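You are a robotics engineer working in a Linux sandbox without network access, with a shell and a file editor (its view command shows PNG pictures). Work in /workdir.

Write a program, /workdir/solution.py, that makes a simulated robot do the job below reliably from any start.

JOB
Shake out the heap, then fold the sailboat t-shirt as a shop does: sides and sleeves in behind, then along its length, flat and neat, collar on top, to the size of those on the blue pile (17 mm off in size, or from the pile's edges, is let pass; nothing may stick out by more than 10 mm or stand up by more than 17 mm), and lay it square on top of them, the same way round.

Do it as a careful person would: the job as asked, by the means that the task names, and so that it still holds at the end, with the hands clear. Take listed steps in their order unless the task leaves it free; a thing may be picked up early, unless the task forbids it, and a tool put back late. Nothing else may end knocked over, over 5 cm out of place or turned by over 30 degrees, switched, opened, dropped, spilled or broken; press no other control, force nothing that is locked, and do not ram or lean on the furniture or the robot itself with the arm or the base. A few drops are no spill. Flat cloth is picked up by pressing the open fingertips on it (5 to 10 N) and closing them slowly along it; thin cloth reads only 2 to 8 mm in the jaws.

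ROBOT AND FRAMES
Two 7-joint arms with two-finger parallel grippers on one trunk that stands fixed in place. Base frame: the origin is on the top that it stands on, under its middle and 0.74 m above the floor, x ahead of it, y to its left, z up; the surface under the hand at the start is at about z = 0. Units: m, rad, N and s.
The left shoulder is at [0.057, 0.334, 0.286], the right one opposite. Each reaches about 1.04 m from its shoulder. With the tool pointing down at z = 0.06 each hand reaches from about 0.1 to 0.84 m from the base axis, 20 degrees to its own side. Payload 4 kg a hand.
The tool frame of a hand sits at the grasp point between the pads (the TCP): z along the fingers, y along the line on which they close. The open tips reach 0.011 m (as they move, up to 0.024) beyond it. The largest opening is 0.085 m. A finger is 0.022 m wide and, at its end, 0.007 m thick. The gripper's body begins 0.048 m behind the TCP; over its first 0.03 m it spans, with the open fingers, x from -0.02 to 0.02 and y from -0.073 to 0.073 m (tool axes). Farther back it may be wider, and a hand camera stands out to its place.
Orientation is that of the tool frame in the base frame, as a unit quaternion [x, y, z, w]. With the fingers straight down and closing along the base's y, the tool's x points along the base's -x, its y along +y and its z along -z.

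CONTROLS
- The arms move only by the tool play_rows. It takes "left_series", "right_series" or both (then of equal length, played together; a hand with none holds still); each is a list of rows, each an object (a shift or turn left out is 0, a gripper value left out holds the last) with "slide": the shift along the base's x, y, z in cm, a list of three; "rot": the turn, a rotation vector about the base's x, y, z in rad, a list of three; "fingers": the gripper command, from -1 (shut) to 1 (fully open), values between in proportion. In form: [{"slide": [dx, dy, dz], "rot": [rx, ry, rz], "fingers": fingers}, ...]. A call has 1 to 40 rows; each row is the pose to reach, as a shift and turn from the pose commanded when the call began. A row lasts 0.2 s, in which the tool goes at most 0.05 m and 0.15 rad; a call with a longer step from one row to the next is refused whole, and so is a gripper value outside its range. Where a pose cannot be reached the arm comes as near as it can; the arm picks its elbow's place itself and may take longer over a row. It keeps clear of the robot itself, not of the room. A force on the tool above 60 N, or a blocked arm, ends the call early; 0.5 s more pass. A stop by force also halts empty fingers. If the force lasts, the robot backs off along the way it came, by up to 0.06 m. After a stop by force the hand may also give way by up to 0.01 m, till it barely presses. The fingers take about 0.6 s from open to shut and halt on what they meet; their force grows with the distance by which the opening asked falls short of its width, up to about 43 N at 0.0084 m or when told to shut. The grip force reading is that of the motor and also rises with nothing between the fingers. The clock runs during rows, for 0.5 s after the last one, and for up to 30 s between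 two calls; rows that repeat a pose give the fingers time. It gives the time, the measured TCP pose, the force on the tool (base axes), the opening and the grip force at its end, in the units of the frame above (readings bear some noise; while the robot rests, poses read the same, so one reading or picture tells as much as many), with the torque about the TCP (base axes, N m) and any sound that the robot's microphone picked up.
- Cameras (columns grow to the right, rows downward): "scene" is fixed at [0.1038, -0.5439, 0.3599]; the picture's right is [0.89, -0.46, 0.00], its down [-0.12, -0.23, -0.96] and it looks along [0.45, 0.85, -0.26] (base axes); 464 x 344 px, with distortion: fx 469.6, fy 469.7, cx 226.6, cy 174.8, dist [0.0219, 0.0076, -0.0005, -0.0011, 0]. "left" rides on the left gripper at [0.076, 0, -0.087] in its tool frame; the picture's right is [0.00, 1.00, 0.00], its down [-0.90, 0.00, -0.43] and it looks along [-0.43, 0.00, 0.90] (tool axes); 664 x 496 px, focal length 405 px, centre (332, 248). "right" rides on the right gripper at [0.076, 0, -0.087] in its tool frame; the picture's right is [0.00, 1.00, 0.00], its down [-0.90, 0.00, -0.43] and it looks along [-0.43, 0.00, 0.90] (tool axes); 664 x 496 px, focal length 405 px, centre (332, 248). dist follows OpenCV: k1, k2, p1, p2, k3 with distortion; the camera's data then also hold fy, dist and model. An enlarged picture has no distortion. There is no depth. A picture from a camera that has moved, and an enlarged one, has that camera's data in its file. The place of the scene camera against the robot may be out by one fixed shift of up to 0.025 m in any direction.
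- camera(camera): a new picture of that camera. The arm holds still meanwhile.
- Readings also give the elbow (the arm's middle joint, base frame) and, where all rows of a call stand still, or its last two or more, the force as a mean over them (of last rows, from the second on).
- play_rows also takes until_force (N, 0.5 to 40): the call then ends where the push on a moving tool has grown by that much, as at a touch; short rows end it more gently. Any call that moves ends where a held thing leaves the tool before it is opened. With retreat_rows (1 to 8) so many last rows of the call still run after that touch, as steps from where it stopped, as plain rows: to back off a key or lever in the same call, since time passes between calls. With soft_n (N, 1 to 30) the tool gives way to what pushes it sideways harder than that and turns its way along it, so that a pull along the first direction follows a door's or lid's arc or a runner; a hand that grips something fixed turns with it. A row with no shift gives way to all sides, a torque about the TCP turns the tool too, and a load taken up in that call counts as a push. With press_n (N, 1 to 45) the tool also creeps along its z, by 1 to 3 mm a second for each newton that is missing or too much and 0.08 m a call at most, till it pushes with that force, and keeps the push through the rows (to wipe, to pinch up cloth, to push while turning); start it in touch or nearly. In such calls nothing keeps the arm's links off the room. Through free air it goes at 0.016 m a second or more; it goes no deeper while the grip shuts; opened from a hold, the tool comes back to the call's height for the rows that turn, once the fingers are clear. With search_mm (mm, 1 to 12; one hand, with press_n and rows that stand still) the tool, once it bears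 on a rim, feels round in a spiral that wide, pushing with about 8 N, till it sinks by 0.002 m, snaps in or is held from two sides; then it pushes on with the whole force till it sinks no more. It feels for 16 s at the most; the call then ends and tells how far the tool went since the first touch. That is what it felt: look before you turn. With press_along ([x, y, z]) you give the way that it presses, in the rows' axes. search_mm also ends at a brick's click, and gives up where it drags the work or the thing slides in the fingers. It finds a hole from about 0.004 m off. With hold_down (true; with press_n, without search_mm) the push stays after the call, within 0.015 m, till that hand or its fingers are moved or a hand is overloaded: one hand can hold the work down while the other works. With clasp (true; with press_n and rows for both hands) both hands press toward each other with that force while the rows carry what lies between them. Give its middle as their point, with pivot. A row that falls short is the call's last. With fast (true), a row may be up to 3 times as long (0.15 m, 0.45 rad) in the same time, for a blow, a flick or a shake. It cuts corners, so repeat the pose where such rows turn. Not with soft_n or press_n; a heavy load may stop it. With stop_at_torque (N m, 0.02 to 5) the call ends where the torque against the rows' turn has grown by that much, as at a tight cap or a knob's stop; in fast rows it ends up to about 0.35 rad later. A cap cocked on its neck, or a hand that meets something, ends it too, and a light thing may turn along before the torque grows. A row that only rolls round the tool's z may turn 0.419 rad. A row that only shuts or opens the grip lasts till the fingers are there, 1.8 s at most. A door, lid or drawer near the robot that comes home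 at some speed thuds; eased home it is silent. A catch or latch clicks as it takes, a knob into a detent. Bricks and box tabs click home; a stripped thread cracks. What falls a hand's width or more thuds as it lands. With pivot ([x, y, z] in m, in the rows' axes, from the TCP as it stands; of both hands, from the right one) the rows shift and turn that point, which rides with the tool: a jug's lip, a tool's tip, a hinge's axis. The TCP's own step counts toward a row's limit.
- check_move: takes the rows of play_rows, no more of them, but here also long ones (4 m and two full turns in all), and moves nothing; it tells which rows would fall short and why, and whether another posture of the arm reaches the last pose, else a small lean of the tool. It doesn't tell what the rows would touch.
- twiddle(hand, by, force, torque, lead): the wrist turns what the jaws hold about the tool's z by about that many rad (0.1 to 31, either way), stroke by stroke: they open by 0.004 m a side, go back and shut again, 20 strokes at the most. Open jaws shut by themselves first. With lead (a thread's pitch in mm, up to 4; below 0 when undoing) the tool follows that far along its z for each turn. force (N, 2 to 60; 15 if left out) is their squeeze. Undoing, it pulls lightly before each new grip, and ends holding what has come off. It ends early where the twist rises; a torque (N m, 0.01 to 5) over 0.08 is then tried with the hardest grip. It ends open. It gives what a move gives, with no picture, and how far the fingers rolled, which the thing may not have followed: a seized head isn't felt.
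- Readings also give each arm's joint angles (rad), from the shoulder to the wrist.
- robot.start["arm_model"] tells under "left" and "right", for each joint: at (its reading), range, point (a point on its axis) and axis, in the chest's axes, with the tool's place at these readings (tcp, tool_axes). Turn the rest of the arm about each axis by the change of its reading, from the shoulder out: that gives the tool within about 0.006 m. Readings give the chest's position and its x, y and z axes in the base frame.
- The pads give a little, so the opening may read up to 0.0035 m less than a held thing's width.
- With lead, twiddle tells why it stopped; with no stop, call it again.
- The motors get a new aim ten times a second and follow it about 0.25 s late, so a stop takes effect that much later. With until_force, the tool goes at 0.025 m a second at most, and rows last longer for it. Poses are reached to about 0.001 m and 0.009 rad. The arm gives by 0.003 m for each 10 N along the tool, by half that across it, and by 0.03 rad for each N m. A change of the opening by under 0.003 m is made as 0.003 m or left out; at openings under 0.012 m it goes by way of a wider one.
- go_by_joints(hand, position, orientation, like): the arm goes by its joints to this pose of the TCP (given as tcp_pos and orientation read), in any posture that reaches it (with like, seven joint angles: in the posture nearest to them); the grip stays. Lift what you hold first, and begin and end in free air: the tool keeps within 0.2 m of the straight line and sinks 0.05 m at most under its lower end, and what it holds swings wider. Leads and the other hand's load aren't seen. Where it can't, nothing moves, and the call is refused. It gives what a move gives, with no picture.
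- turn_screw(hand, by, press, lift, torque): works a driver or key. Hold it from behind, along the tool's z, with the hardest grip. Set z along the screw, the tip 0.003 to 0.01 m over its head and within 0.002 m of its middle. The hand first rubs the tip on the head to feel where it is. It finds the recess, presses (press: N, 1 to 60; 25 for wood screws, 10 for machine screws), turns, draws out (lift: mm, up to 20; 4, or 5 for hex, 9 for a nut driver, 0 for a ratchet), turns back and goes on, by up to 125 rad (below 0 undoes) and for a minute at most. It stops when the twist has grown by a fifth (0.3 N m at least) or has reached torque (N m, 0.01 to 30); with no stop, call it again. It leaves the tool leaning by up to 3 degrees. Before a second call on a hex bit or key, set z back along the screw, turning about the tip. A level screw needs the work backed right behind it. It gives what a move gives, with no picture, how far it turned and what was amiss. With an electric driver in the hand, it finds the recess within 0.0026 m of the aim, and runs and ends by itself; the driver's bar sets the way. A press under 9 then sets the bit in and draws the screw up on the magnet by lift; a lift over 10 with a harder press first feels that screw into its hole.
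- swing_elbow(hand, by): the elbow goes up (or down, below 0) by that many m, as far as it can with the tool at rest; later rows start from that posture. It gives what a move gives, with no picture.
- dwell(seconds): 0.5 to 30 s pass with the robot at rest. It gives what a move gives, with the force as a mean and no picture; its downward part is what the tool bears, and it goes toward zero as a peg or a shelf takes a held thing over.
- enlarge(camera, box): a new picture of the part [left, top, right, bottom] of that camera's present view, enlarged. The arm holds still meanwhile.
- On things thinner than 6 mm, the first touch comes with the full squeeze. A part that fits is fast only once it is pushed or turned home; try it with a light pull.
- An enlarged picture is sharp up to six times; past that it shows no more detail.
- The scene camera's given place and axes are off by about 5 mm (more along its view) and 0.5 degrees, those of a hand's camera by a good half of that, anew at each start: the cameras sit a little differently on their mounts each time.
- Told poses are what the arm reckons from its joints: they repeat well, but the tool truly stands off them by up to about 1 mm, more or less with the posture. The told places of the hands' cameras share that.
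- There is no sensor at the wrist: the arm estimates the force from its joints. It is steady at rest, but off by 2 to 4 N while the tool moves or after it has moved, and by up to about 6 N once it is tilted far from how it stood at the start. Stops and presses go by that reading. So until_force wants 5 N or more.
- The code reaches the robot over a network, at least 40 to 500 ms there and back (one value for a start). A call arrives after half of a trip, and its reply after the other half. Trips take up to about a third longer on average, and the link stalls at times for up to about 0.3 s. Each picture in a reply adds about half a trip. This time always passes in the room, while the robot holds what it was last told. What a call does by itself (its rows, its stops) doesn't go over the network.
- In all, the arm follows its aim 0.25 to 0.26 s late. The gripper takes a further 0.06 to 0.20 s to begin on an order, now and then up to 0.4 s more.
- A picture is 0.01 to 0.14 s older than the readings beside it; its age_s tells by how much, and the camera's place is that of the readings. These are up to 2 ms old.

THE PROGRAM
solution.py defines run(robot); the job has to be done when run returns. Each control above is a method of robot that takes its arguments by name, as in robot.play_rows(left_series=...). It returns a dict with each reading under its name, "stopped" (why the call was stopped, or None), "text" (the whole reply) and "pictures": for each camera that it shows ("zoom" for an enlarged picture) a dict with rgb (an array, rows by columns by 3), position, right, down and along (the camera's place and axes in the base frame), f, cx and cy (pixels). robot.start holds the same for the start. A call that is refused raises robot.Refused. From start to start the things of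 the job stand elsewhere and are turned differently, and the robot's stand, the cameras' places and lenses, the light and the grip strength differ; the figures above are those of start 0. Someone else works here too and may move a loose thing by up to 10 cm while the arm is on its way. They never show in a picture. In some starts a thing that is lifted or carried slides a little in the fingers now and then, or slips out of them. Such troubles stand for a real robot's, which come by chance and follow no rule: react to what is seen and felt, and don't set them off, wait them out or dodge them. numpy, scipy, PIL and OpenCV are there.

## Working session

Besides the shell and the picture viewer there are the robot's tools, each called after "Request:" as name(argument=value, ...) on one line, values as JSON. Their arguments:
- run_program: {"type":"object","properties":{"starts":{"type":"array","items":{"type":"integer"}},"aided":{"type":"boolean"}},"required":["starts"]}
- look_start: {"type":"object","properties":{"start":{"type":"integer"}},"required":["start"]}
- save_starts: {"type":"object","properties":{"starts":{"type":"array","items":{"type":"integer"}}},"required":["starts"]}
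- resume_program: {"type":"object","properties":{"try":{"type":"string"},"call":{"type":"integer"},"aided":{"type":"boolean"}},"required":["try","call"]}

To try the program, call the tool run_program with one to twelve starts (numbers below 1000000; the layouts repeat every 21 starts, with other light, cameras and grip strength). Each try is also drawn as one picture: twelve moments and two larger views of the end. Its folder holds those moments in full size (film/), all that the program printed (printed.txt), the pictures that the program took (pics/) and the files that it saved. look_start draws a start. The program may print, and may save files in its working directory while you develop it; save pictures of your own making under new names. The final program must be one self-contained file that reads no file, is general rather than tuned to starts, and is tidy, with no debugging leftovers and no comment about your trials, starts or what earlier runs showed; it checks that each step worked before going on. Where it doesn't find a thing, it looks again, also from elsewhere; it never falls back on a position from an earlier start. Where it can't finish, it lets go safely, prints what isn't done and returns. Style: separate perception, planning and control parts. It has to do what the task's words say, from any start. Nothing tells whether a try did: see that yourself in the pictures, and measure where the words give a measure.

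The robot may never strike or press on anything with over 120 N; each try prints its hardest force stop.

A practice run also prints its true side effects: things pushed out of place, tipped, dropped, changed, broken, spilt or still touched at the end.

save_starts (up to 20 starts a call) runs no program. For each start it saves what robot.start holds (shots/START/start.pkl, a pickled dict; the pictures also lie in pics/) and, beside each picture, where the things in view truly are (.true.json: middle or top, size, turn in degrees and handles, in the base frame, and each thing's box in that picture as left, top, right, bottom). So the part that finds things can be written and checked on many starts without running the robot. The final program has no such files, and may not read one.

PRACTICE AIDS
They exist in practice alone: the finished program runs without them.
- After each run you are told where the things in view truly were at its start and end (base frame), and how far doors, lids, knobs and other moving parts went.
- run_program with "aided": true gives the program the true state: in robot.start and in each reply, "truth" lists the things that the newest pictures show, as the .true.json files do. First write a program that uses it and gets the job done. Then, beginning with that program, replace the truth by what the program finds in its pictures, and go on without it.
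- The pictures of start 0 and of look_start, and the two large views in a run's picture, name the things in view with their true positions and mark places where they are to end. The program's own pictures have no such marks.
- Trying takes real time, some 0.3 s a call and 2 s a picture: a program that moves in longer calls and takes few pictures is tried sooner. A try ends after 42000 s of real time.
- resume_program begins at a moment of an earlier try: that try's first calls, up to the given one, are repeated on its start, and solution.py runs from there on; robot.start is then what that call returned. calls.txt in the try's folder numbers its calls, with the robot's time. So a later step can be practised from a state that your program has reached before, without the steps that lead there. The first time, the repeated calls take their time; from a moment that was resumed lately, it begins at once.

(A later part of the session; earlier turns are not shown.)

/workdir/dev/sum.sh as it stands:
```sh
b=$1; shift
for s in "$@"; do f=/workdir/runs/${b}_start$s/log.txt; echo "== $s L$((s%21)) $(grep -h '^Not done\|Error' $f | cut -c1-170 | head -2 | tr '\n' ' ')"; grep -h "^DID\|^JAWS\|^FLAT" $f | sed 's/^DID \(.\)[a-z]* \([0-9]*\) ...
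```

Request:
run_program(starts=[337,341,342,346,352,355,356,340,343,344,349,347])

```text
start 337: the program ran to its end; ended at 290 s after 192 calls; force stops 0; side effects: none; picture: runs/020_start337/film.png
truly, at the start (base frame, m): sailboat t-shirt middle [0.372, -0.062, 0.032], its own corners (two of the hem, then the upper outer ends) [[0.451, -0.067, 0.001], [0.378, -0.066, 0.001], [0.335, 0.042, 0.001], [0.417, -0.145, 0.001]], the middle of its top edge [0.292, -0.029, 0.005], 21% lying open; folded t-shirt middle [0.321, 0.262, 0.031], turned -176.0 degrees; folded t-shirt middle [0.328, 0.25, 0.01], turned -179.0 degrees
truly, at the end (base frame, m): sailboat t-shirt middle [0.329, 0.269, 0.055], its own corners (two of the hem, then the upper outer ends) [[0.362, 0.187, 0.052], [0.306, 0.188, 0.051], [0.308, 0.243, 0.051], [0.39, 0.262, 0.059]], the middle of its top edge [0.326, 0.154, 0.043], 27% lying open; folded t-shirt middle [0.321, 0.262, 0.031], turned -176.0 degrees; folded t-shirt middle [0.328, 0.25, 0.01], turned -179.0 degrees

start 341: the program ran to its end; ended at 370 s after 233 calls; force stops 0; side effects: none; picture: runs/020_start341/film.png
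truly, at the start (base frame, m): sailboat t-shirt middle [0.294, -0.326, 0.032], its own corners (two of the hem, then the upper outer ends) [[0.344, -0.388, 0.001], [0.295, -0.334, 0.001], [0.346, -0.228, 0.001], [0.264, -0.415, 0.001]], the middle of its top edge [0.264, -0.245, 0.005], 21% lying open; folded t-shirt middle [0.256, -0.073, 0.031], turned 130.0 degrees; folded t-shirt middle [0.247, -0.078, 0.01], turned 128.0 degrees
truly, at the end (base frame, m): sailboat t-shirt middle [0.334, -0.273, 0.015], its own corners (two of the hem, then the upper outer ends) [[0.284, -0.313, 0.009], [0.258, -0.313, 0.01], [0.304, -0.253, 0.009], [0.415, -0.342, 0.011]], the middle of its top edge [0.228, -0.346, 0.002], 30% lying open; folded t-shirt middle [0.264, -0.054, 0.031], turned 133.0 degrees; folded t-shirt middle [0.254, -0.054, 0.01], turned 131.0 degrees

start 342: the program ran to its end; ended at 396 s after 234 calls; force stops 0; side effects: none; picture: runs/020_start342/film.png
truly, at the start (base frame, m): sailboat t-shirt middle [0.361, -0.025, 0.032], its own corners (two of the hem, then the upper outer ends) [[0.441, -0.026, 0.001], [0.368, -0.029, 0.001], [0.319, 0.077, 0.001], [0.411, -0.106, 0.001]], the middle of its top edge [0.279, 0.003, 0.005], 20% lying open; folded t-shirt middle [0.257, 0.268, 0.031], turned 177.0 degrees; folded t-shirt middle [0.257, 0.258, 0.01], turned 174.0 degrees
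truly, at the end (base frame, m): sailboat t-shirt middle [0.254, 0.284, 0.055], its own corners (two of the hem, then the upper outer ends) [[0.285, 0.212, 0.05], [0.225, 0.194, 0.051], [0.195, 0.273, 0.055], [0.293, 0.271, 0.059]], the middle of its top edge [0.217, 0.17, 0.043], 27% lying open; folded t-shirt middle [0.257, 0.268, 0.031], turned 177.0 degrees; folded t-shirt middle [0.257, 0.258, 0.01], turned 174.0 degrees

start 346: the program ran to its end; ended at 377 s after 241 calls; force stops 0; side effects: none; picture: runs/020_start346/film.png
truly, at the start (base frame, m): sailboat t-shirt middle [0.381, -0.313, 0.032], its own corners (two of the hem, then the upper outer ends) [[0.445, -0.36, 0.001], [0.384, -0.32, 0.001], [0.406, -0.205, 0.001], [0.375, -0.407, 0.001]], the middle of its top edge [0.331, -0.242, 0.005], 20% lying open; folded t-shirt middle [0.535, -0.015, 0.031], turned 131.0 degrees; folded t-shirt middle [0.528, -0.021, 0.01], turned 128.0 degrees
truly, at the end (base frame, m): sailboat t-shirt middle [0.56, 0.0, 0.054], its own corners (two of the hem, then the upper outer ends) [[0.525, -0.135, 0.054], [0.464, -0.011, 0.051], [0.477, 0.028, 0.05], [0.621, -0.015, 0.051]], the middle of its top edge [0.505, -0.101, 0.049], 29% lying open; folded t-shirt middle [0.551, -0.011, 0.031], turned 131.0 degrees; folded t-shirt middle [0.541, -0.017, 0.01], turned 129.0 degrees

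start 352: the program ran to its end; ended at 499 s after 248 calls; force stops 0; side effects: none; picture: runs/020_start352/film.png
truly, at the start (base frame, m): sailboat t-shirt middle [0.382, -0.281, 0.032], its own corners (two of the hem, then the upper outer ends) [[0.454, -0.314, 0.001], [0.386, -0.287, 0.001], [0.385, -0.171, 0.001], [0.394, -0.375, 0.001]], the middle of its top edge [0.319, -0.221, 0.005], 21% lying open; folded t-shirt middle [0.496, 0.022, 0.031], turned 144.0 degrees; folded t-shirt middle [0.496, 0.006, 0.01], turned 142.0 degrees
truly, at the end (base frame, m): sailboat t-shirt middle [0.525, 0.038, 0.055], its own corners (two of the hem, then the upper outer ends) [[0.514, -0.06, 0.052], [0.462, -0.024, 0.056], [0.48, 0.04, 0.057], [0.551, 0.007, 0.055]], the middle of its top edge [0.451, -0.053, 0.048], 28% lying open; folded t-shirt middle [0.513, 0.026, 0.031], turned 144.0 degrees; folded t-shirt middle [0.512, 0.012, 0.01], turned 142.0 degrees

start 355: the program ran to its end; ended at 374 s after 206 calls; force stops 0; side effects: none; picture: runs/020_start355/film.png
truly, at the start (base frame, m): sailboat t-shirt middle [0.478, 0.224, 0.032], its own corners (two of the hem, then the upper outer ends) [[0.535, 0.278, 0.001], [0.485, 0.226, 0.001], [0.376, 0.268, 0.001], [0.569, 0.2, 0.001]], the middle of its top edge [0.399, 0.188, 0.005], 21% lying open; folded t-shirt middle [0.21, 0.199, 0.031], turned -144.0 degrees; folded t-shirt middle [0.214, 0.19, 0.01], turned -147.0 degrees
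truly, at the end (base frame, m): sailboat t-shirt middle [0.199, 0.203, 0.056], its own corners (two of the hem, then the upper outer ends) [[0.277, 0.169, 0.054], [0.208, 0.113, 0.052], [0.161, 0.175, 0.058], [0.251, 0.243, 0.057]], the middle of its top edge [0.262, 0.098, 0.043], 26% lying open; folded t-shirt middle [0.209, 0.199, 0.031], turned -144.0 degrees; folded t-shirt middle [0.214, 0.19, 0.01], turned -147.0 degrees

start 356: the program ran to its end; ended at 501 s after 284 calls; force stops 0; side effects: none; picture: runs/020_start356/film.png
truly, at the start (base frame, m): sailboat t-shirt middle [0.343, -0.383, 0.032], its own corners (two of the hem, then the upper outer ends) [[0.406, -0.43, 0.001], [0.345, -0.39, 0.001], [0.368, -0.275, 0.001], [0.336, -0.477, 0.001]], the middle of its top edge [0.293, -0.312, 0.005], 20% lying open; folded t-shirt middle [0.368, -0.031, 0.031], turned 144.0 degrees; folded t-shirt middle [0.368, -0.047, 0.01], turned 141.0 degrees
truly, at the end (base frame, m): sailboat t-shirt middle [0.37, -0.013, 0.056], its own corners (two of the hem, then the upper outer ends) [[0.338, -0.106, 0.051], [0.3, -0.077, 0.053], [0.325, 0.007, 0.05], [0.409, -0.047, 0.058]], the middle of its top edge [0.318, -0.111, 0.043], 26% lying open; folded t-shirt middle [0.367, -0.023, 0.031], turned 148.0 degrees; folded t-shirt middle [0.362, -0.035, 0.01], turned 147.0 degrees

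start 340: the program ran to its end; ended at 510 s after 267 calls; force stops 0; side effects: none; picture: runs/020_start340/film.png
truly, at the start (base frame, m): sailboat t-shirt middle [0.443, -0.03, 0.032], its own corners (two of the hem, then the upper outer ends) [[0.52, -0.009, 0.001], [0.45, -0.032, 0.001], [0.374, 0.056, 0.001], [0.513, -0.094, 0.001]], the middle of its top edge [0.356, -0.025, 0.005], 21% lying open; folded t-shirt middle [0.259, 0.216, 0.031], turned -169.0 degrees; folded t-shirt middle [0.272, 0.206, 0.01], turned -171.0 degrees
truly, at the end (base frame, m): sailboat t-shirt middle [0.259, 0.241, 0.054], its own corners (two of the hem, then the upper outer ends) [[0.298, 0.158, 0.051], [0.269, 0.148, 0.055], [0.23, 0.216, 0.055], [0.32, 0.26, 0.058]], the middle of its top edge [0.263, 0.127, 0.043], 28% lying open; folded t-shirt middle [0.261, 0.235, 0.031], turned -171.0 degrees; folded t-shirt middle [0.271, 0.23, 0.01], turned -171.0 degrees

start 343: the program ran to its end; ended at 312 s after 232 calls; force stops 0; side effects: none; picture: runs/020_start343/film.png
truly, at the start (base frame, m): sailboat t-shirt middle [0.598, -0.029, 0.032], its own corners (two of the hem, then the upper outer ends) [[0.677, -0.038, 0.001], [0.605, -0.033, 0.001], [0.566, 0.077, 0.001], [0.64, -0.114, 0.001]], the middle of its top edge [0.52, 0.008, 0.005], 21% lying open; folded t-shirt middle [0.345, 0.228, 0.031], turned 158.0 degrees; folded t-shirt middle [0.35, 0.219, 0.01], turned 155.0 degrees
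truly, at the end (base frame, m): sailboat t-shirt middle [0.335, 0.254, 0.053], its own corners (two of the hem, then the upper outer ends) [[0.33, 0.172, 0.054], [0.268, 0.201, 0.051], [0.297, 0.254, 0.06], [0.4, 0.226, 0.05]], the middle of its top edge [0.299, 0.137, 0.043], 29% lying open; folded t-shirt middle [0.345, 0.228, 0.031], turned 158.0 degrees; folded t-shirt middle [0.35, 0.219, 0.01], turned 155.0 degrees

start 344: the program ran to its end; ended at 290 s after 179 calls; force stops 0; side effects: none; picture: runs/020_start344/film.png
truly, at the start (base frame, m): sailboat t-shirt middle [0.635, -0.042, 0.032], its own corners (two of the hem, then the upper outer ends) [[0.71, -0.067, 0.001], [0.64, -0.047, 0.001], [0.626, 0.069, 0.001], [0.657, -0.133, 0.001]], the middle of its top edge [0.566, 0.011, 0.005], 21% lying open; folded t-shirt middle [0.487, 0.206, 0.031], turned -179.0 degrees; folded t-shirt middle [0.491, 0.196, 0.01], turned 178.0 degrees
truly, at the end (base frame, m): sailboat t-shirt middle [0.487, 0.218, 0.056], its own corners (two of the hem, then the upper outer ends) [[0.534, 0.132, 0.053], [0.472, 0.143, 0.058], [0.441, 0.232, 0.062], [0.545, 0.216, 0.061]], the middle of its top edge [0.484, 0.101, 0.043], 28% lying open; folded t-shirt middle [0.487, 0.206, 0.031], turned -179.0 degrees; folded t-shirt middle [0.491, 0.196, 0.01], turned 178.0 degrees

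start 349: the program ran to its end; ended at 349 s after 231 calls; force stops 0; side effects: none; picture: runs/020_start349/film.png
truly, at the start (base frame, m): sailboat t-shirt middle [0.507, -0.057, 0.032], its own corners (two of the hem, then the upper outer ends) [[0.586, -0.067, 0.001], [0.513, -0.061, 0.001], [0.478, 0.05, 0.001], [0.546, -0.143, 0.001]], the middle of its top edge [0.429, -0.018, 0.005], 21% lying open; folded t-shirt middle [0.292, 0.247, 0.031], turned -165.0 degrees; folded t-shirt middle [0.304, 0.237, 0.01], turned -168.0 degrees
truly, at the end (base frame, m): sailboat t-shirt middle [0.288, 0.248, 0.054], its own corners (two of the hem, then the upper outer ends) [[0.333, 0.174, 0.051], [0.287, 0.151, 0.053], [0.221, 0.206, 0.051], [0.353, 0.235, 0.057]], the middle of its top edge [0.31, 0.144, 0.043], 28% lying open; folded t-shirt middle [0.292, 0.246, 0.031], turned -165.0 degrees; folded t-shirt middle [0.304, 0.237, 0.01], turned -168.0 degrees

start 347: the program ran to its end; ended at 298 s after 198 calls; force stops 0; side effects: none; picture: runs/020_start347/film.png
truly, at the start (base frame, m): sailboat t-shirt middle [0.464, -0.034, 0.032], its own corners (two of the hem, then the upper outer ends) [[0.544, -0.034, 0.001], [0.471, -0.038, 0.001], [0.421, 0.067, 0.001], [0.515, -0.114, 0.001]], the middle of its top edge [0.382, -0.007, 0.005], 21% lying open; folded t-shirt middle [0.314, 0.26, 0.031], turned -173.0 degrees; folded t-shirt middle [0.324, 0.249, 0.01], turned -175.0 degrees
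truly, at the end (base frame, m): sailboat t-shirt middle [0.303, 0.265, 0.054], its own corners (two of the hem, then the upper outer ends) [[0.33, 0.177, 0.055], [0.288, 0.176, 0.055], [0.266, 0.239, 0.056], [0.375, 0.261, 0.058]], the middle of its top edge [0.317, 0.154, 0.043], 27% lying open; folded t-shirt middle [0.314, 0.26, 0.031], turned -173.0 degrees; folded t-shirt middle [0.324, 0.249, 0.01], turned -175.0 degrees
```

```bash
cd /workdir; bash dev/sum.sh 020 337 341 342 346 352 355 356 340 343 344 349 347; cd dev; python v6.py 020 337 342 346 352 355 356
```

```text
== 337 L1 
 4.8 5.3 T52 |  2.4 2.0 T78 | flat=T  3.2 2.7 T94 |  3.6 3.2 T113 |  3.2 2.7 T135 |  6.8 8.8 T165 | 
PACKET [-0.008 -0.168] 0.098 0.181 0.219 STACK 175 [-0.006  0.001 -0.006 -0.004] 0.07 0.009 [] STACK 191 [-0.005  0.001 -0.005 -0.004] 0.069 0.007 [] 
== 341 L5 Not done: the shirt is not folded to the size of the pile. 
 4.8 6.7 T78 |  3.2 4.0 T100 | flat=T  3.2 3.2 T120 |  2.9 2.9 T143 |  2.9 T159 |  3.5 3.5 T178 | 
PACKET [ 0.007 -0.163] -0.204 0.242 0.245 
== 342 L6 
 4.8 4.3 T52 |  3.2 3.2 T103 | flat=T  5.6 2.4 T132 |  2.8 3.2 T156 |  2.8 4.3 T176 |  8.4 6.4 T209 | 
PACKET [-0.001 -0.173] 0.042 0.183 0.224 STACK 217 [0.004 0.006 0.001 0.004] 0.067 0.01 [] STACK 233 [0.004 0.006 0.003 0.004] 0.065 0.01 [] 
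== 346 L10 
 6.8 8.4 T71 |  6.5 3.4 T97 | flat=T  2.7 3.0 T124 |  2.7 2.7 T148 |  2.7 4.2 T170 |  5.7 7.2 T199 | 
PACKET [-0.006 -0.158] -0.041 0.193 0.222 STACK 209 [ 0.003  0.011 -0.006 -0.002] 0.061 0.013 [] STACK 225 [ 0.008  0.008 -0.003 -0.003] 0.064 0.009 [] 
== 352 L16 
 4.8 4.5 T69 |  4.5 2.9 T90 | flat=T  2.6 2.9 T112 |  0.0 0.0 F127 |  2.6 1.9 T144 |  3.5 4.8 T163 |  6.4 6.7 T199 | 
PACKET [-0.002 -0.17 ] 0.086 0.190 0.220 STACK 211 [-0.001  0.003 -0.007  0.002] 0.069 0.01 [] STACK 229 [-0.002  0.007 -0.007  0.003] 0.068 0.008 [] 
== 355 L19 
 4.3 4.3 T49 |  2.3 3.6 T73 | flat=T  4.0 2.3 T92 |  2.0 2.6 T112 |  3.3 3.3 T130 |  2.3 8.9 T159 | 
PACKET [ 0.001 -0.179] -0.066 0.178 0.224 STACK 169 [ 0.008 -0.01  -0.    -0.004] 0.067 0.013 [] STACK 186 [ 0.008 -0.01  -0.001 -0.004] 0.065 0.012 [] STACK 205 [ 0.008 -0.009  0.003 -0.004] 0.066 0.008 [] 
== 356 L20 Not done: the shirt is on the pile, but it is not the size of the pile. 
 4.9 7.7 T97 |  3.2 3.2 T119 | flat=T  4.9 3.2 T140 |  3.2 2.8 T166 |  3.2 3.2 T187 |  7.3 8.0 T213 | 
PACKET [-0.007 -0.16 ] -0.003 0.177 0.218 STACK 225 [-0.003 -0.01  -0.01  -0.01 ] 0.068 0.012 STACK 245 [-0.004 -0.01  -0.009 -0.01 ] 0.069 0.013 STACK 265 [-0.003 -0.01  -0.009 -0.01 ] 0.071 0.01 
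== 340 L4 
 7.3 5.5 T83 |  3.2 2.7 T108 | flat=T  4.5 3.2 T132 |  4.0 3.2 T153 |  2.7 2.5 T169 |  7.5 7.5 T199 | 
PACKET [-0.008 -0.161] 0.021 0.190 0.223 STACK 208 [-0.002  0.001  0.    -0.014] 0.062 0.02 ['a part of it stands up'] STACK 229 [ 0.004 -0.004 -0.003 -0.006] 0.067 0.011 [] STACK 246 [-0.001 -0.     0.002 -0.014] 0.062 0.011 [] 
== 343 L7 
 6.4 5.6 T46 |  5.6 3.6 F67 |  6.4 8.1 T103 |  3.2 5.2 T126 | flat=T  3.6 3.2 T142 |  2.3 3.6 T158 |  3.2 3.2 T177 |  8.5 6.8 T205 | 
PACKET [-0.003 -0.175] 0.011 0.192 0.241 STACK 215 [ 0.01  -0.     0.004  0.003] 0.064 0.011 [] STACK 231 [ 0.014 -0.009 -0.002  0.004] 0.064 0.007 [] 
== 344 L8 
 7.1 4.8 T46 |  2.8 3.2 T66 | flat=T  2.8 3.2 T82 |  2.1 2.1 T99 |  3.7 3.2 T118 |  6.0 6.9 T154 | 
PACKET [-0.006 -0.171] -0.020 0.190 0.228 STACK 162 [ 0.003  0.003 -0.006 -0.004] 0.075 0.008 [] STACK 178 [ 0.003  0.003 -0.006 -0.004] 0.074 0.006 [] 
== 349 L13 Not done: the shirt is on the pile, but it is not the size of the pile. 
 5.2 8.8 T59 |  3.6 7.6 T80 | flat=T  4.0 2.0 T104 |  2.8 2.4 T126 |  3.2 4.0 T144 |  7.6 8.4 T173 |  6.4 6.0 T199 | 
PACKET [-0.004 -0.17 ] -0.051 0.190 0.214 STACK 183 [-0.002  0.009  0.024 -0.031] 0.065 0.009 STACK 211 [ 0.017  0.007 -0.007 -0.012] 0.068 0.012 STACK 230 [ 0.008  0.013 -0.002 -0.01 ] 0.068 0.01 
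== 347 L11 
 4.8 4.4 T54 |  3.2 3.9 T78 | flat=T  3.7 2.3 T103 |  4.4 3.2 T121 |  3.2 2.3 T140 |  6.9 7.6 T171 | 
PACKET [ 0.002 -0.158] 0.054 0.183 0.209 STACK 181 [ 0.01  -0.012  0.    -0.007] 0.069 0.01 [] STACK 197 [ 0.01  -0.011  0.001 -0.006] 0.069 0.009 [] 
```

View /workdir/view/a.png

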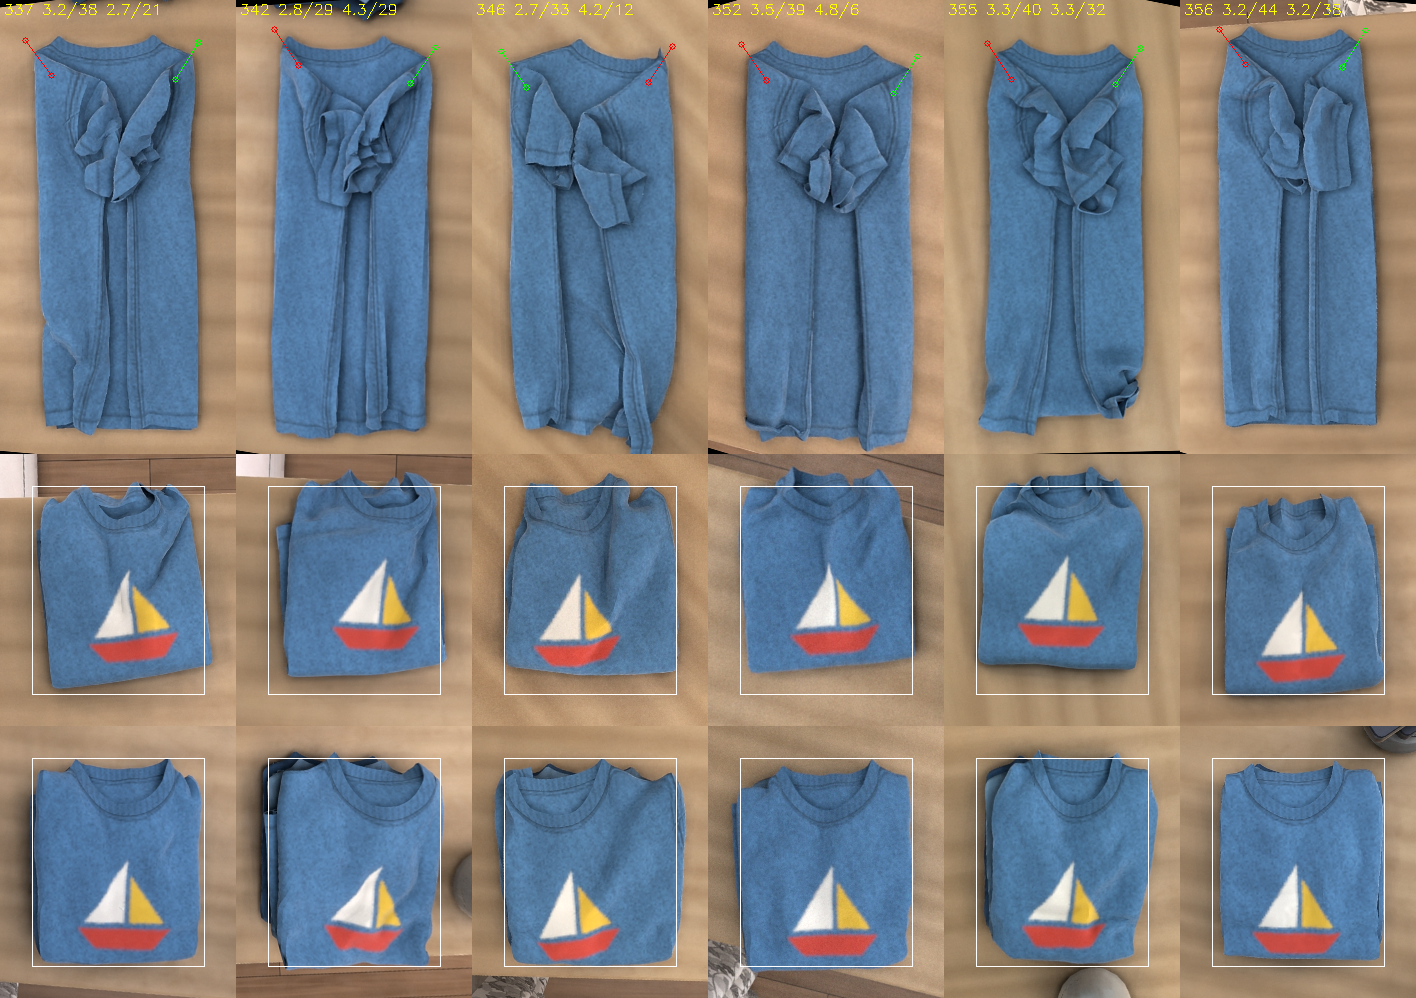

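```bash
cd /workdir; wc -l src/*.py; cat dev/variants.py; cat dev/exp11.py; ls runs | tail -14
```

```text
  139 src/a_base.py
  409 src/b_perception.py
  281 src/c_space.py
  394 src/d_plan.py
  293 src/e_control.py
  317 src/f_job.py
 1833 total
import numpy as np
V={343:dict(off=(0.022,0)),349:dict(off=(-0.008,0.022))}
def patch(sol,X,v):
    if 'off' in v:
        keep,stack=sol.stackings,X.stack
        def st(job,packet):
            sol.stackings=lambda h,p,pile,ground=0.0:keep(h,p,pile if ground else pile.shifted(pile.at(*v['off'])-pile.centre),ground)
            stack(job,packet)
        X.stack=st
from xp import *
import sol
V={}
def pile_truth(job,label):
    if not job.r.start.get('truth'): return
    o=job.r.truth or []; print('PT',label,sorted({(t['name'][:4],*t['centre'],t.get('yaw',0),t.get('top_z',0)) for t in o}))
class X(Job):
    def see(s,*a,**k):
        o=Job.see(s,*a,**k); state(s.r,'see'); c=o[0]; print('SEEN',s.r.n,c.whole,round(c.area,4),c.face_up); return o
    def find_pile(s,*a):
        Job.find_pile(s,*a); p=s.space.pile; pile_truth(s,'pile')
        print('PILE',s.r.n,p.centre,round(p.angle,3),*np.round([p.width,p.length,p.height],4))
    def approach(s,steps):
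        o=Job.approach(s,steps); st,move,grips,_=o
        print('PLAN',s.r.n,round(st.drawback,1),{h:(p[0],p[-2],round(np.abs(p[:,4:]).max(),2)) for h,p in move.items()}); return o
    def has_moved(s,grips):
        o=Job.has_moved(s,grips)
        if o: print('MOVED')
        return o
    def perform(s,steps):
        o=Job.perform(s,steps); print('DID',bool(o),s.r.n,time.strftime('%X')); return o
    def spread(s,o):
        print('SITE',s.site.centre,s.site.angle); b=Job.spread(s,o); print('BODY',s.site.local(b.centre),wrap(b.angle-s.site.angle),b.width,b.length); s.body=b; return b
    def fold_sides(s,b):
        o=Job.fold_sides(s,b); print('STRIP',b.local(o.centre),wrap(o.angle-b.angle),o.width,o.length,[s.cloth.reaches(b,q,np.linspace(-0.19,0.15,7)) for q in(1,-1)]); return o
    def fold_length(s,st):
        try: return Job.fold_length(s,st)
        finally:
            o=fit_box(s.cloth.mask,st.angle+np.pi); print('PACKET',st.local(o.centre),wrap(o.angle-st.angle-np.pi),o.width,o.length)
    def make_room(s,heap):
        t=time.time(); Job.make_room(s,heap); print('ROOM',len(s.way_back),s.home.local(s.space.pile.centre),'heap',len(heap),round(time.time()-t))
    def push_pile(s,goal):
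        print('PUSH',s.r.n,s.home.local(s.space.pile.centre),s.home.local(goal)); Job.push_pile(s,goal)
    def find_stack(s):
        Job.find_stack(s); print('FOUND',s.r.n,s.home.local(s.space.pile.centre),round(wrap(s.space.pile.angle-s.home.angle),3)); pile_truth(s,'stack')
    def inspect(s):
        o=Job.inspect(s); state(s.r,'inspect'); print('STACK',s.r.n,o.overhang,round(o.top,3),round(o.rise.max(),3),o.faults()); s.r.camera(camera='scene'); return o
def run(robot,mock=None):
    if mock is None: sys.stdout=open('log.txt','w',buffering=1)
    n=mock if mock is not None else int(os.getcwd().split('start')[-1])
    import variants; v=variants.V.get(n,{}); print('V',n,v,time.strftime('%X'))
    r=logger.Logged(robot); r._shirt=[t for t in robot.start['truth'] if 'sail' in t['name']][0] if robot.start.get('truth') else {}
    for k,x in v.items():
        if k.isupper(): assert hasattr(sol,k); setattr(sol,k,x)
    X.r=r; X.v=v; sol.Job=X
    flat=sol.lies_flat
    def lies(c,b):
        o=flat(c,b); print('FLAT',o,round(b.width,3),round(b.length,3),np.array([c.edge(b.at(x,0.0),b.up)-b.length/2 for x in(-0.11,0.11)]),[c.reaches(b,q,(0.0,0.06,0.12)) for q in(1,-1)]); return o
    sol.lies_flat=lies
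    tk=sol.tucks
    def tucks(c,b,side,half): print('TUCK',side,b.local(corner_of(c,side*b.right,0))); return tk(c,b,side,half)
    sol.tucks=tucks
    hold=Arms.pinch
    grip=lambda a,hs:' '.join(f"{a.jaws(h)*1000:.1f}/{a.reply[h+'_gripper_force']:.0f}" for h in hs)
    def pinch(a,g,*o): ok=hold(a,g,*o); print('JAWS',grip(a,g)); return ok
    Arms.pinch=pinch
    rel=Arms.release
    def release(a,*x): print('HELD',grip(a,HANDS)); rel(a,*x)
    Arms.release=release
    if hasattr(variants,'patch'): variants.patch(sol,X,v)
    sol.run(r); print('done',time.strftime('%X'))
019_start334
019_start335
020_start337
020_start340
020_start341
020_start342
020_start343
020_start344
020_start346
020_start347
020_start349
020_start352
020_start355
020_start356
```

```bash
cd /workdir; cat src/f_job.py
```

```text
# ----------------------------------------------------------------------------
# The job
# ----------------------------------------------------------------------------

SIDE_OUT, SIDE_IN = 0.012, 0.035  # how far a folded side may lie outside and inside the pile's width
FOLD_TRIES = 2
FLAT_SHIRT_AREA = np.array([[0.19, -0.025], [0.275, 0.28], [0.2, 0.39], [0.06, 0.47]])


def square_round(points, margin):
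    """The corners of a rectangle that holds the points with a margin."""
    centre, sides, degrees = cv2.minAreaRect(points.astype(np.float32))
    return Box(centre, np.radians(degrees), sides[1], sides[0]).corners(margin)


def sight_points(outline, z=0.0):
    return np.pad(dense(outline, 0.12), ((0, 0), (0, 1)), constant_values=z)


class Job:
    def __init__(self, robot):
        self.space = Space()
        self.arms = Arms(robot, self.space)
        self.table = self.site = self.cloth = self.home = None
        self.way_back = []
        self.lowest = 0.14

    def survey(self):
        """Finds the table, and returns views of all of it."""
        arms = self.arms
        sides = dict(zip(HANDS, (1, -1)))
        near = {hand: pose([0.40, 0.17 * side], 0.43, 0.0) for hand, side in sides.items()}
        far = {hand: pose([0.46, 0.17 * side], 0.44, -side * (np.pi - 0.15), [-0.2, 0.0]) for hand, side in sides.items()}
        views = []
        for station in (near, far):
            arms.travel(station, FULL_OPENING, 0.2)
            views += [arms.picture(hand) for hand in HANDS]
        arms.wood = arms.wood or {hand: view.wood_colour() for hand, view in zip(HANDS, views)}
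        if any(colour is None for colour in arms.wood.values()):
            raise Failure("the table was not found")
        for hand, view in zip(HANDS * 2, views):
            view.balance(arms.wood[hand])
        self.table = self.space.table = self.table or Table(views)
        return views

    def find_pile(self, views=()):
        """Measures the pile from above: where the views show it, else where it was, else wherever it is found."""
        for attempt in range(4):
            top = max((pile_top(view, 0.03)[0] for view in views), key=area_of, default=None)
            if top is None:
                outline = self.space.pile.corners(0.04)
            elif area_of(top) > 0.008:
                outline = square_round(outline_of(top), 0.045 + 0.02 * attempt)
            else:
                views = self.survey()
                continue
            views = self.arms.look_twice(sight_points(outline, 0.03), 0.38 + 0.03 * attempt, self.lowest)
            pile = fit_pile(views)
            if pile is not None:
                self.space.pile = pile
                return
        raise Failure("the pile was not found")

    def whereabouts(self, cloths):
        """An outline round the shirt as it was seen; the whole table is searched if it was not."""
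        if not any(cloth.found for cloth in cloths):
            cloths = [Cloth(view, self.table, self.space.pile) for view in self.survey()]
        cloth = max(cloths, key=lambda cloth: (cloth.found and cloth.whole, cloth.area))
        if not cloth.found:
            raise Failure("the shirt was not found")
        return square_round(cloth.outline, 0.03 if cloth.whole else 0.07)

    def see(self, outline, height=0.48, z=0.004, pair=False):
        """Looks at the shirt where it should lie, and again wherever that does not show all of it."""
        for _ in range(3):
            views = self.arms.look(sight_points(outline), height, pair, self.lowest)
            cloths = [Cloth(view, self.table, self.space.pile, z) for view in views]
            if all(cloth.whole for cloth in cloths):
                break
            outline = self.whereabouts(cloths)
        if not cloths[0].found:
            raise Failure("the shirt was not found")
        self.cloth = cloths[0]
        return cloths

    def approach(self, steps):
        """Brings the open hands above the grips of the best of the steps; gives it, its move, grips and pinch.

        A way on which the arms fall short in mid-air is taken only if there is no other.
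        """
        def hover(step, move, grips):
            pinch = {hand: step.pinch(grip, move[hand][0]) for hand, grip in grips.items()}
            self.arms.make_ready({hand: np.vstack([raised(touching(*grip, step.opening), 0.045), move[hand]])
                                  for hand, grip in pinch.items()}, step.opening, self.lowest)
            return step, move, grips, pinch

        makeshifts = []
        for way in ways_to_do(self.space, list(steps)):
            with contextlib.suppress(Blocked):
                ready = hover(*way)
                short = self.arms.shortfalls(way[1])
                if not short.any():
                    return ready
                if not short[0] and not short[-2]:
                    makeshifts.append((short.mean(), way))
        if not makeshifts:
            raise Blocked("the arms cannot make the move")
        return hover(*min(makeshifts, key=lambda makeshift: makeshift[0])[1])

    def has_moved(self, grips):
        """Whether the hands, above their grips, see the cloth elsewhere than it was."""
        changes = np.array([self.cloth.changes(self.arms.picture(hand).balance(self.arms.wood[hand]), grip.place)
                            for hand, grip in grips.items()])
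        return changes[:, 0].max() > 0.5 or changes[:, 1].min() > 0.7

    def perform(self, steps):
        """Pinches the cloth, follows the paths of the best of the steps and lets go; gives that step if it was done."""
        step, move, grips, pinch = self.approach(steps)
        if self.has_moved(grips):
            return None
        holding = {hand: path[:-1] for hand, path in move.items()}
        try:
            done = self.arms.pinch(pinch, step.opening, step.thickness) and self.arms.carry(holding, step.pace, step.shake)
        except Blocked as trouble:
            self.back_off(trouble)
            return None
        self.arms.release(move, 0.028 if done and not step.shake else 0.04)
        return step if done else None

    def back_off(self, trouble):
        """Lets go after a move was blocked, and keeps more room from then on."""
        print(f"Backing off: {trouble}.")
        self.arms.let_go()
        self.space.margin = min(self.space.margin + 0.01, 0.04)

    def insist(self, steps, outline, height, z):
        """Performs one of the steps that a function plans; where that fails, looks and plans again with a deeper grip."""
        for deeper in (0.0, 0.005, 0.01):
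            if self.perform(steps(deeper)):
                return
            self.see(outline, height, z)
        raise Failure("the cloth could not be picked up")

    def shake_out(self, outline):
        """Takes the heap by its far ends, shakes it and lays it down; gives the outline within which it then lies."""
        self.lowest = 0.14
        grips = heap_grips(self.space, footprint(self.see(outline, 0.42, pair=True)))
        step = self.perform(shake_outs(self.space, grips, self.site))
        return shaken_area(step) if step else square_round(self.cloth.outline, 0.05)

    def spread(self, outline):
        """Lays the shirt out by its hem until it lies flat on its front, and gives its body."""
        for _ in range(5):
            cloth, = self.see(outline)
            hem = find_hem(cloth)
            if hem is None:
                outline = self.shake_out(square_round(cloth.outline, 0.03))
                continue
            self.lowest = 0.08
            corners, up = hem
            body = fit_body(cloth, bearing(up))
            in_place = np.abs(body.corners() - self.site.corners()).max() < 0.06
            if in_place and not cloth.face_up and lies_flat(cloth, body):
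                return body
            if self.perform(hem_lay(corners, up if cloth.face_up else -up, self.site, skews) for skews in SKEWS):
                outline = on_shirt(self.site, *mirrored(FLAT_SHIRT_AREA).T)
        raise Failure("the shirt would not lie flat")

    def fold_side(self, body, side, sleeve_z, area, height):
        """Folds one side and its sleeve in over the back, and brings in whatever then still sticks out."""
        pile, flat_area = self.space.pile, on_shirt(body, *mirrored(FLAT_SHIRT_AREA).T)
        self.insist(lambda deeper: side_folds(side_holds(self.cloth, body, side, deeper), body, side, pile, sleeve_z),
                    flat_area, 0.48, 0.004)
        for tucks_left in (2, 1, 0):
            self.see(area, height, 0.008)
            if self.cloth.reaches(body, side, np.linspace(-0.19, 0.15, 18)).min() < pile.width / 2 - SIDE_IN:
                break
            if np.max(side * body.local(self.cloth.outline)[:, 0]) < pile.width / 2 + SIDE_OUT:
                return
            if tucks_left:
                self.perform(tucks(self.cloth, body, side, pile.width / 2 + CHEST_LINE))
        raise Failure("a side is not folded in")

    def fold_sides(self, body):
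        """Folds both sides in, and gives the strip that is left."""
        self.fold_side(body, -1, 0.016, on_shirt(body, *mirrored(FLAT_SHIRT_AREA).T), 0.48)
        self.fold_side(body, 1, 0.022, Box(body.centre, body.angle, 0.26, 0.48).corners(), 0.4)
        return fit_box(self.cloth.mask, body.angle)

    def fold_length(self, strip):
        """Folds the collar end over the hem, and gives the packet."""
        self.insist(lambda deeper: length_folds(*shoulders(self.cloth, strip), strip, self.space.pile, deeper),
                    strip.corners(0.04), 0.4, 0.008)
        self.find_pile()
        self.see(Box(strip.at(0.0, -0.15), strip.angle, 0.27, 0.32).corners(), 0.34, 0.016)
        packet = fit_box(self.cloth.mask, strip.angle + np.pi)
        pile = self.space.pile
        if not self.cloth.face_up or max(abs(packet.length - pile.length), abs(packet.width - pile.width)) > 0.035:
            raise Failure("the shirt is not folded to the size of the pile")
        return packet

    def inspect(self):
        pile = self.space.pile
        return Stack(self.arms.look_twice(sight_points(pile.corners(0.04), pile.height), 0.36, self.lowest), self.table, pile)

    def stack(self, packet):
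        """Lays the packet on the pile, collar on top, and pats down what stands up."""
        def steps(angle, deeper, ground=0.0):
            box = fit_box(self.cloth.mask, angle)
            return stackings(fold_holds(self.cloth, box, deeper), box, pile, ground)

        pile = self.space.pile
        self.lowest = pile.height + 0.08
        self.insist(lambda deeper: steps(packet.angle, deeper), packet.corners(0.045), 0.34, 0.016)
        stack = self.inspect()
        for deeper, limit in ((0.0, 0.015), (0.005, 0.018)):
            if stack.lies_off(limit) and stack.cloth.face_up:
                self.cloth = stack.cloth
                with contextlib.suppress(Blocked):
                    self.perform(steps(pile.angle, deeper, pile.height + 0.005))
                stack = self.inspect()
        for least in (0.008, 0.01):
            if stack.bumps(least):
                move = self.space.fit(pats(stack.bumps(least), stack.top + 0.005))[0][1]
                with contextlib.suppress(Blocked):
                    self.arms.make_ready(move, 0.02, self.lowest)
                    self.arms.pat(move)
                stack = self.inspect()
        self.space.pile = Box(pile.centre, pile.angle, pile.width, pile.length, pile.height + STACKED)
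        if stack.faults():
            raise Failure("the shirt is on the pile, but " + " and ".join(stack.faults()))

    def push_pile(self, goal):
        """Pushes the pile towards a place, along the one of its axes that leads nearest to it."""
        pile = self.space.pile
        shift = max((axis * (axis @ (goal - pile.centre)) for axis in (self.home.right, self.home.up)), key=np.linalg.norm)
        for _, move in pushes(self.space, shift)[:5]:
            with contextlib.suppress(Blocked):
                self.arms.make_ready(move, FULL_OPENING, max(self.lowest, pile.height + 0.05))
                if not self.arms.shortfalls(move).any():
                    break
        else:
            raise Blocked("the arms cannot push the pile")
        try:
            self.arms.follow({hand: path[1:] for hand, path in move.items()}, 0.02, regardless=True)
        except Blocked as trouble:
            self.back_off(trouble)
        self.space.pile = pile.shifted(shift)

    def make_room(self, heap):
        """Chooses where to fold; where the pile leaves too little room, it is pushed aside for the time being."""
        self.home = self.space.pile
        route, self.site = choose_workplace(self.space, heap)
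        for shift in route:
            self.way_back.insert(0, self.space.pile.centre)
            self.push_pile(self.space.pile.centre + shift)
            self.find_pile()
        if route:
            self.site = choose_site(self.space)[1]

    def find_stack(self):
        """Measures where the pile is from the shirt that lies on it."""
        pile = self.space.pile
        view, = self.arms.look(sight_points(pile.corners(0.05), pile.height), 0.4, False, self.lowest)
        cloth = Cloth(view, self.table, self.home, self.home.height + 0.017)
        if not cloth.whole:
            raise Failure("the shirt was not seen on the pile")
        box = fit_box(cloth.mask, pile.angle)
        self.space.pile = Box(box.centre, box.angle, pile.width, pile.length, pile.height)

    def put_pile_back(self):
        """Pushes the pile back the way it came, if it was pushed aside."""
        for goal in self.way_back + self.way_back[-1:] * 2:
            if np.linalg.norm(goal - self.space.pile.centre) > 0.025:
                self.push_pile(goal)
                if self.space.pile.height > self.home.height + STACKED / 2:
                    self.find_stack()
                else:
                    self.find_pile()
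        if self.way_back and np.linalg.norm(self.home.centre - self.space.pile.centre) > 0.04:
            raise Failure("the pile is not back in its place")

    def make_strip(self, outline):
        """Spreads the shirt and folds its sides in, anew if that goes wrong; gives the strip."""
        for tries_left in range(FOLD_TRIES - 1, -1, -1):
            body = self.spread(outline)
            try:
                return self.fold_sides(body)
            except Failure as trouble:
                if not tries_left:
                    raise
                print(f"Starting again: {trouble}.")
                self.arms.let_go()
                outline = body.corners(0.06)

    def fold_and_stack(self):
        views = self.survey()
        self.find_pile(views)
        cloths = [Cloth(view, self.table, self.space.pile) for view in views]
        outline = self.whereabouts(cloths)
        heap = footprint(cloths)
        self.make_room(outline_of(heap) if heap.any() else dense(outline))
        strip = self.make_strip(self.shake_out(outline))
        self.stack(self.fold_length(strip))


def run(robot):
    job, undone = Job(robot), []
    for part in (job.fold_and_stack, job.put_pile_back):
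        try:
            part()
        except (Failure, robot.Refused) as trouble:
            job.arms.let_go()
            undone.append(str(trouble))
    print(f"Not done: {'; '.join(undone)}." if undone else "The shirt lies folded on the pile.")
```

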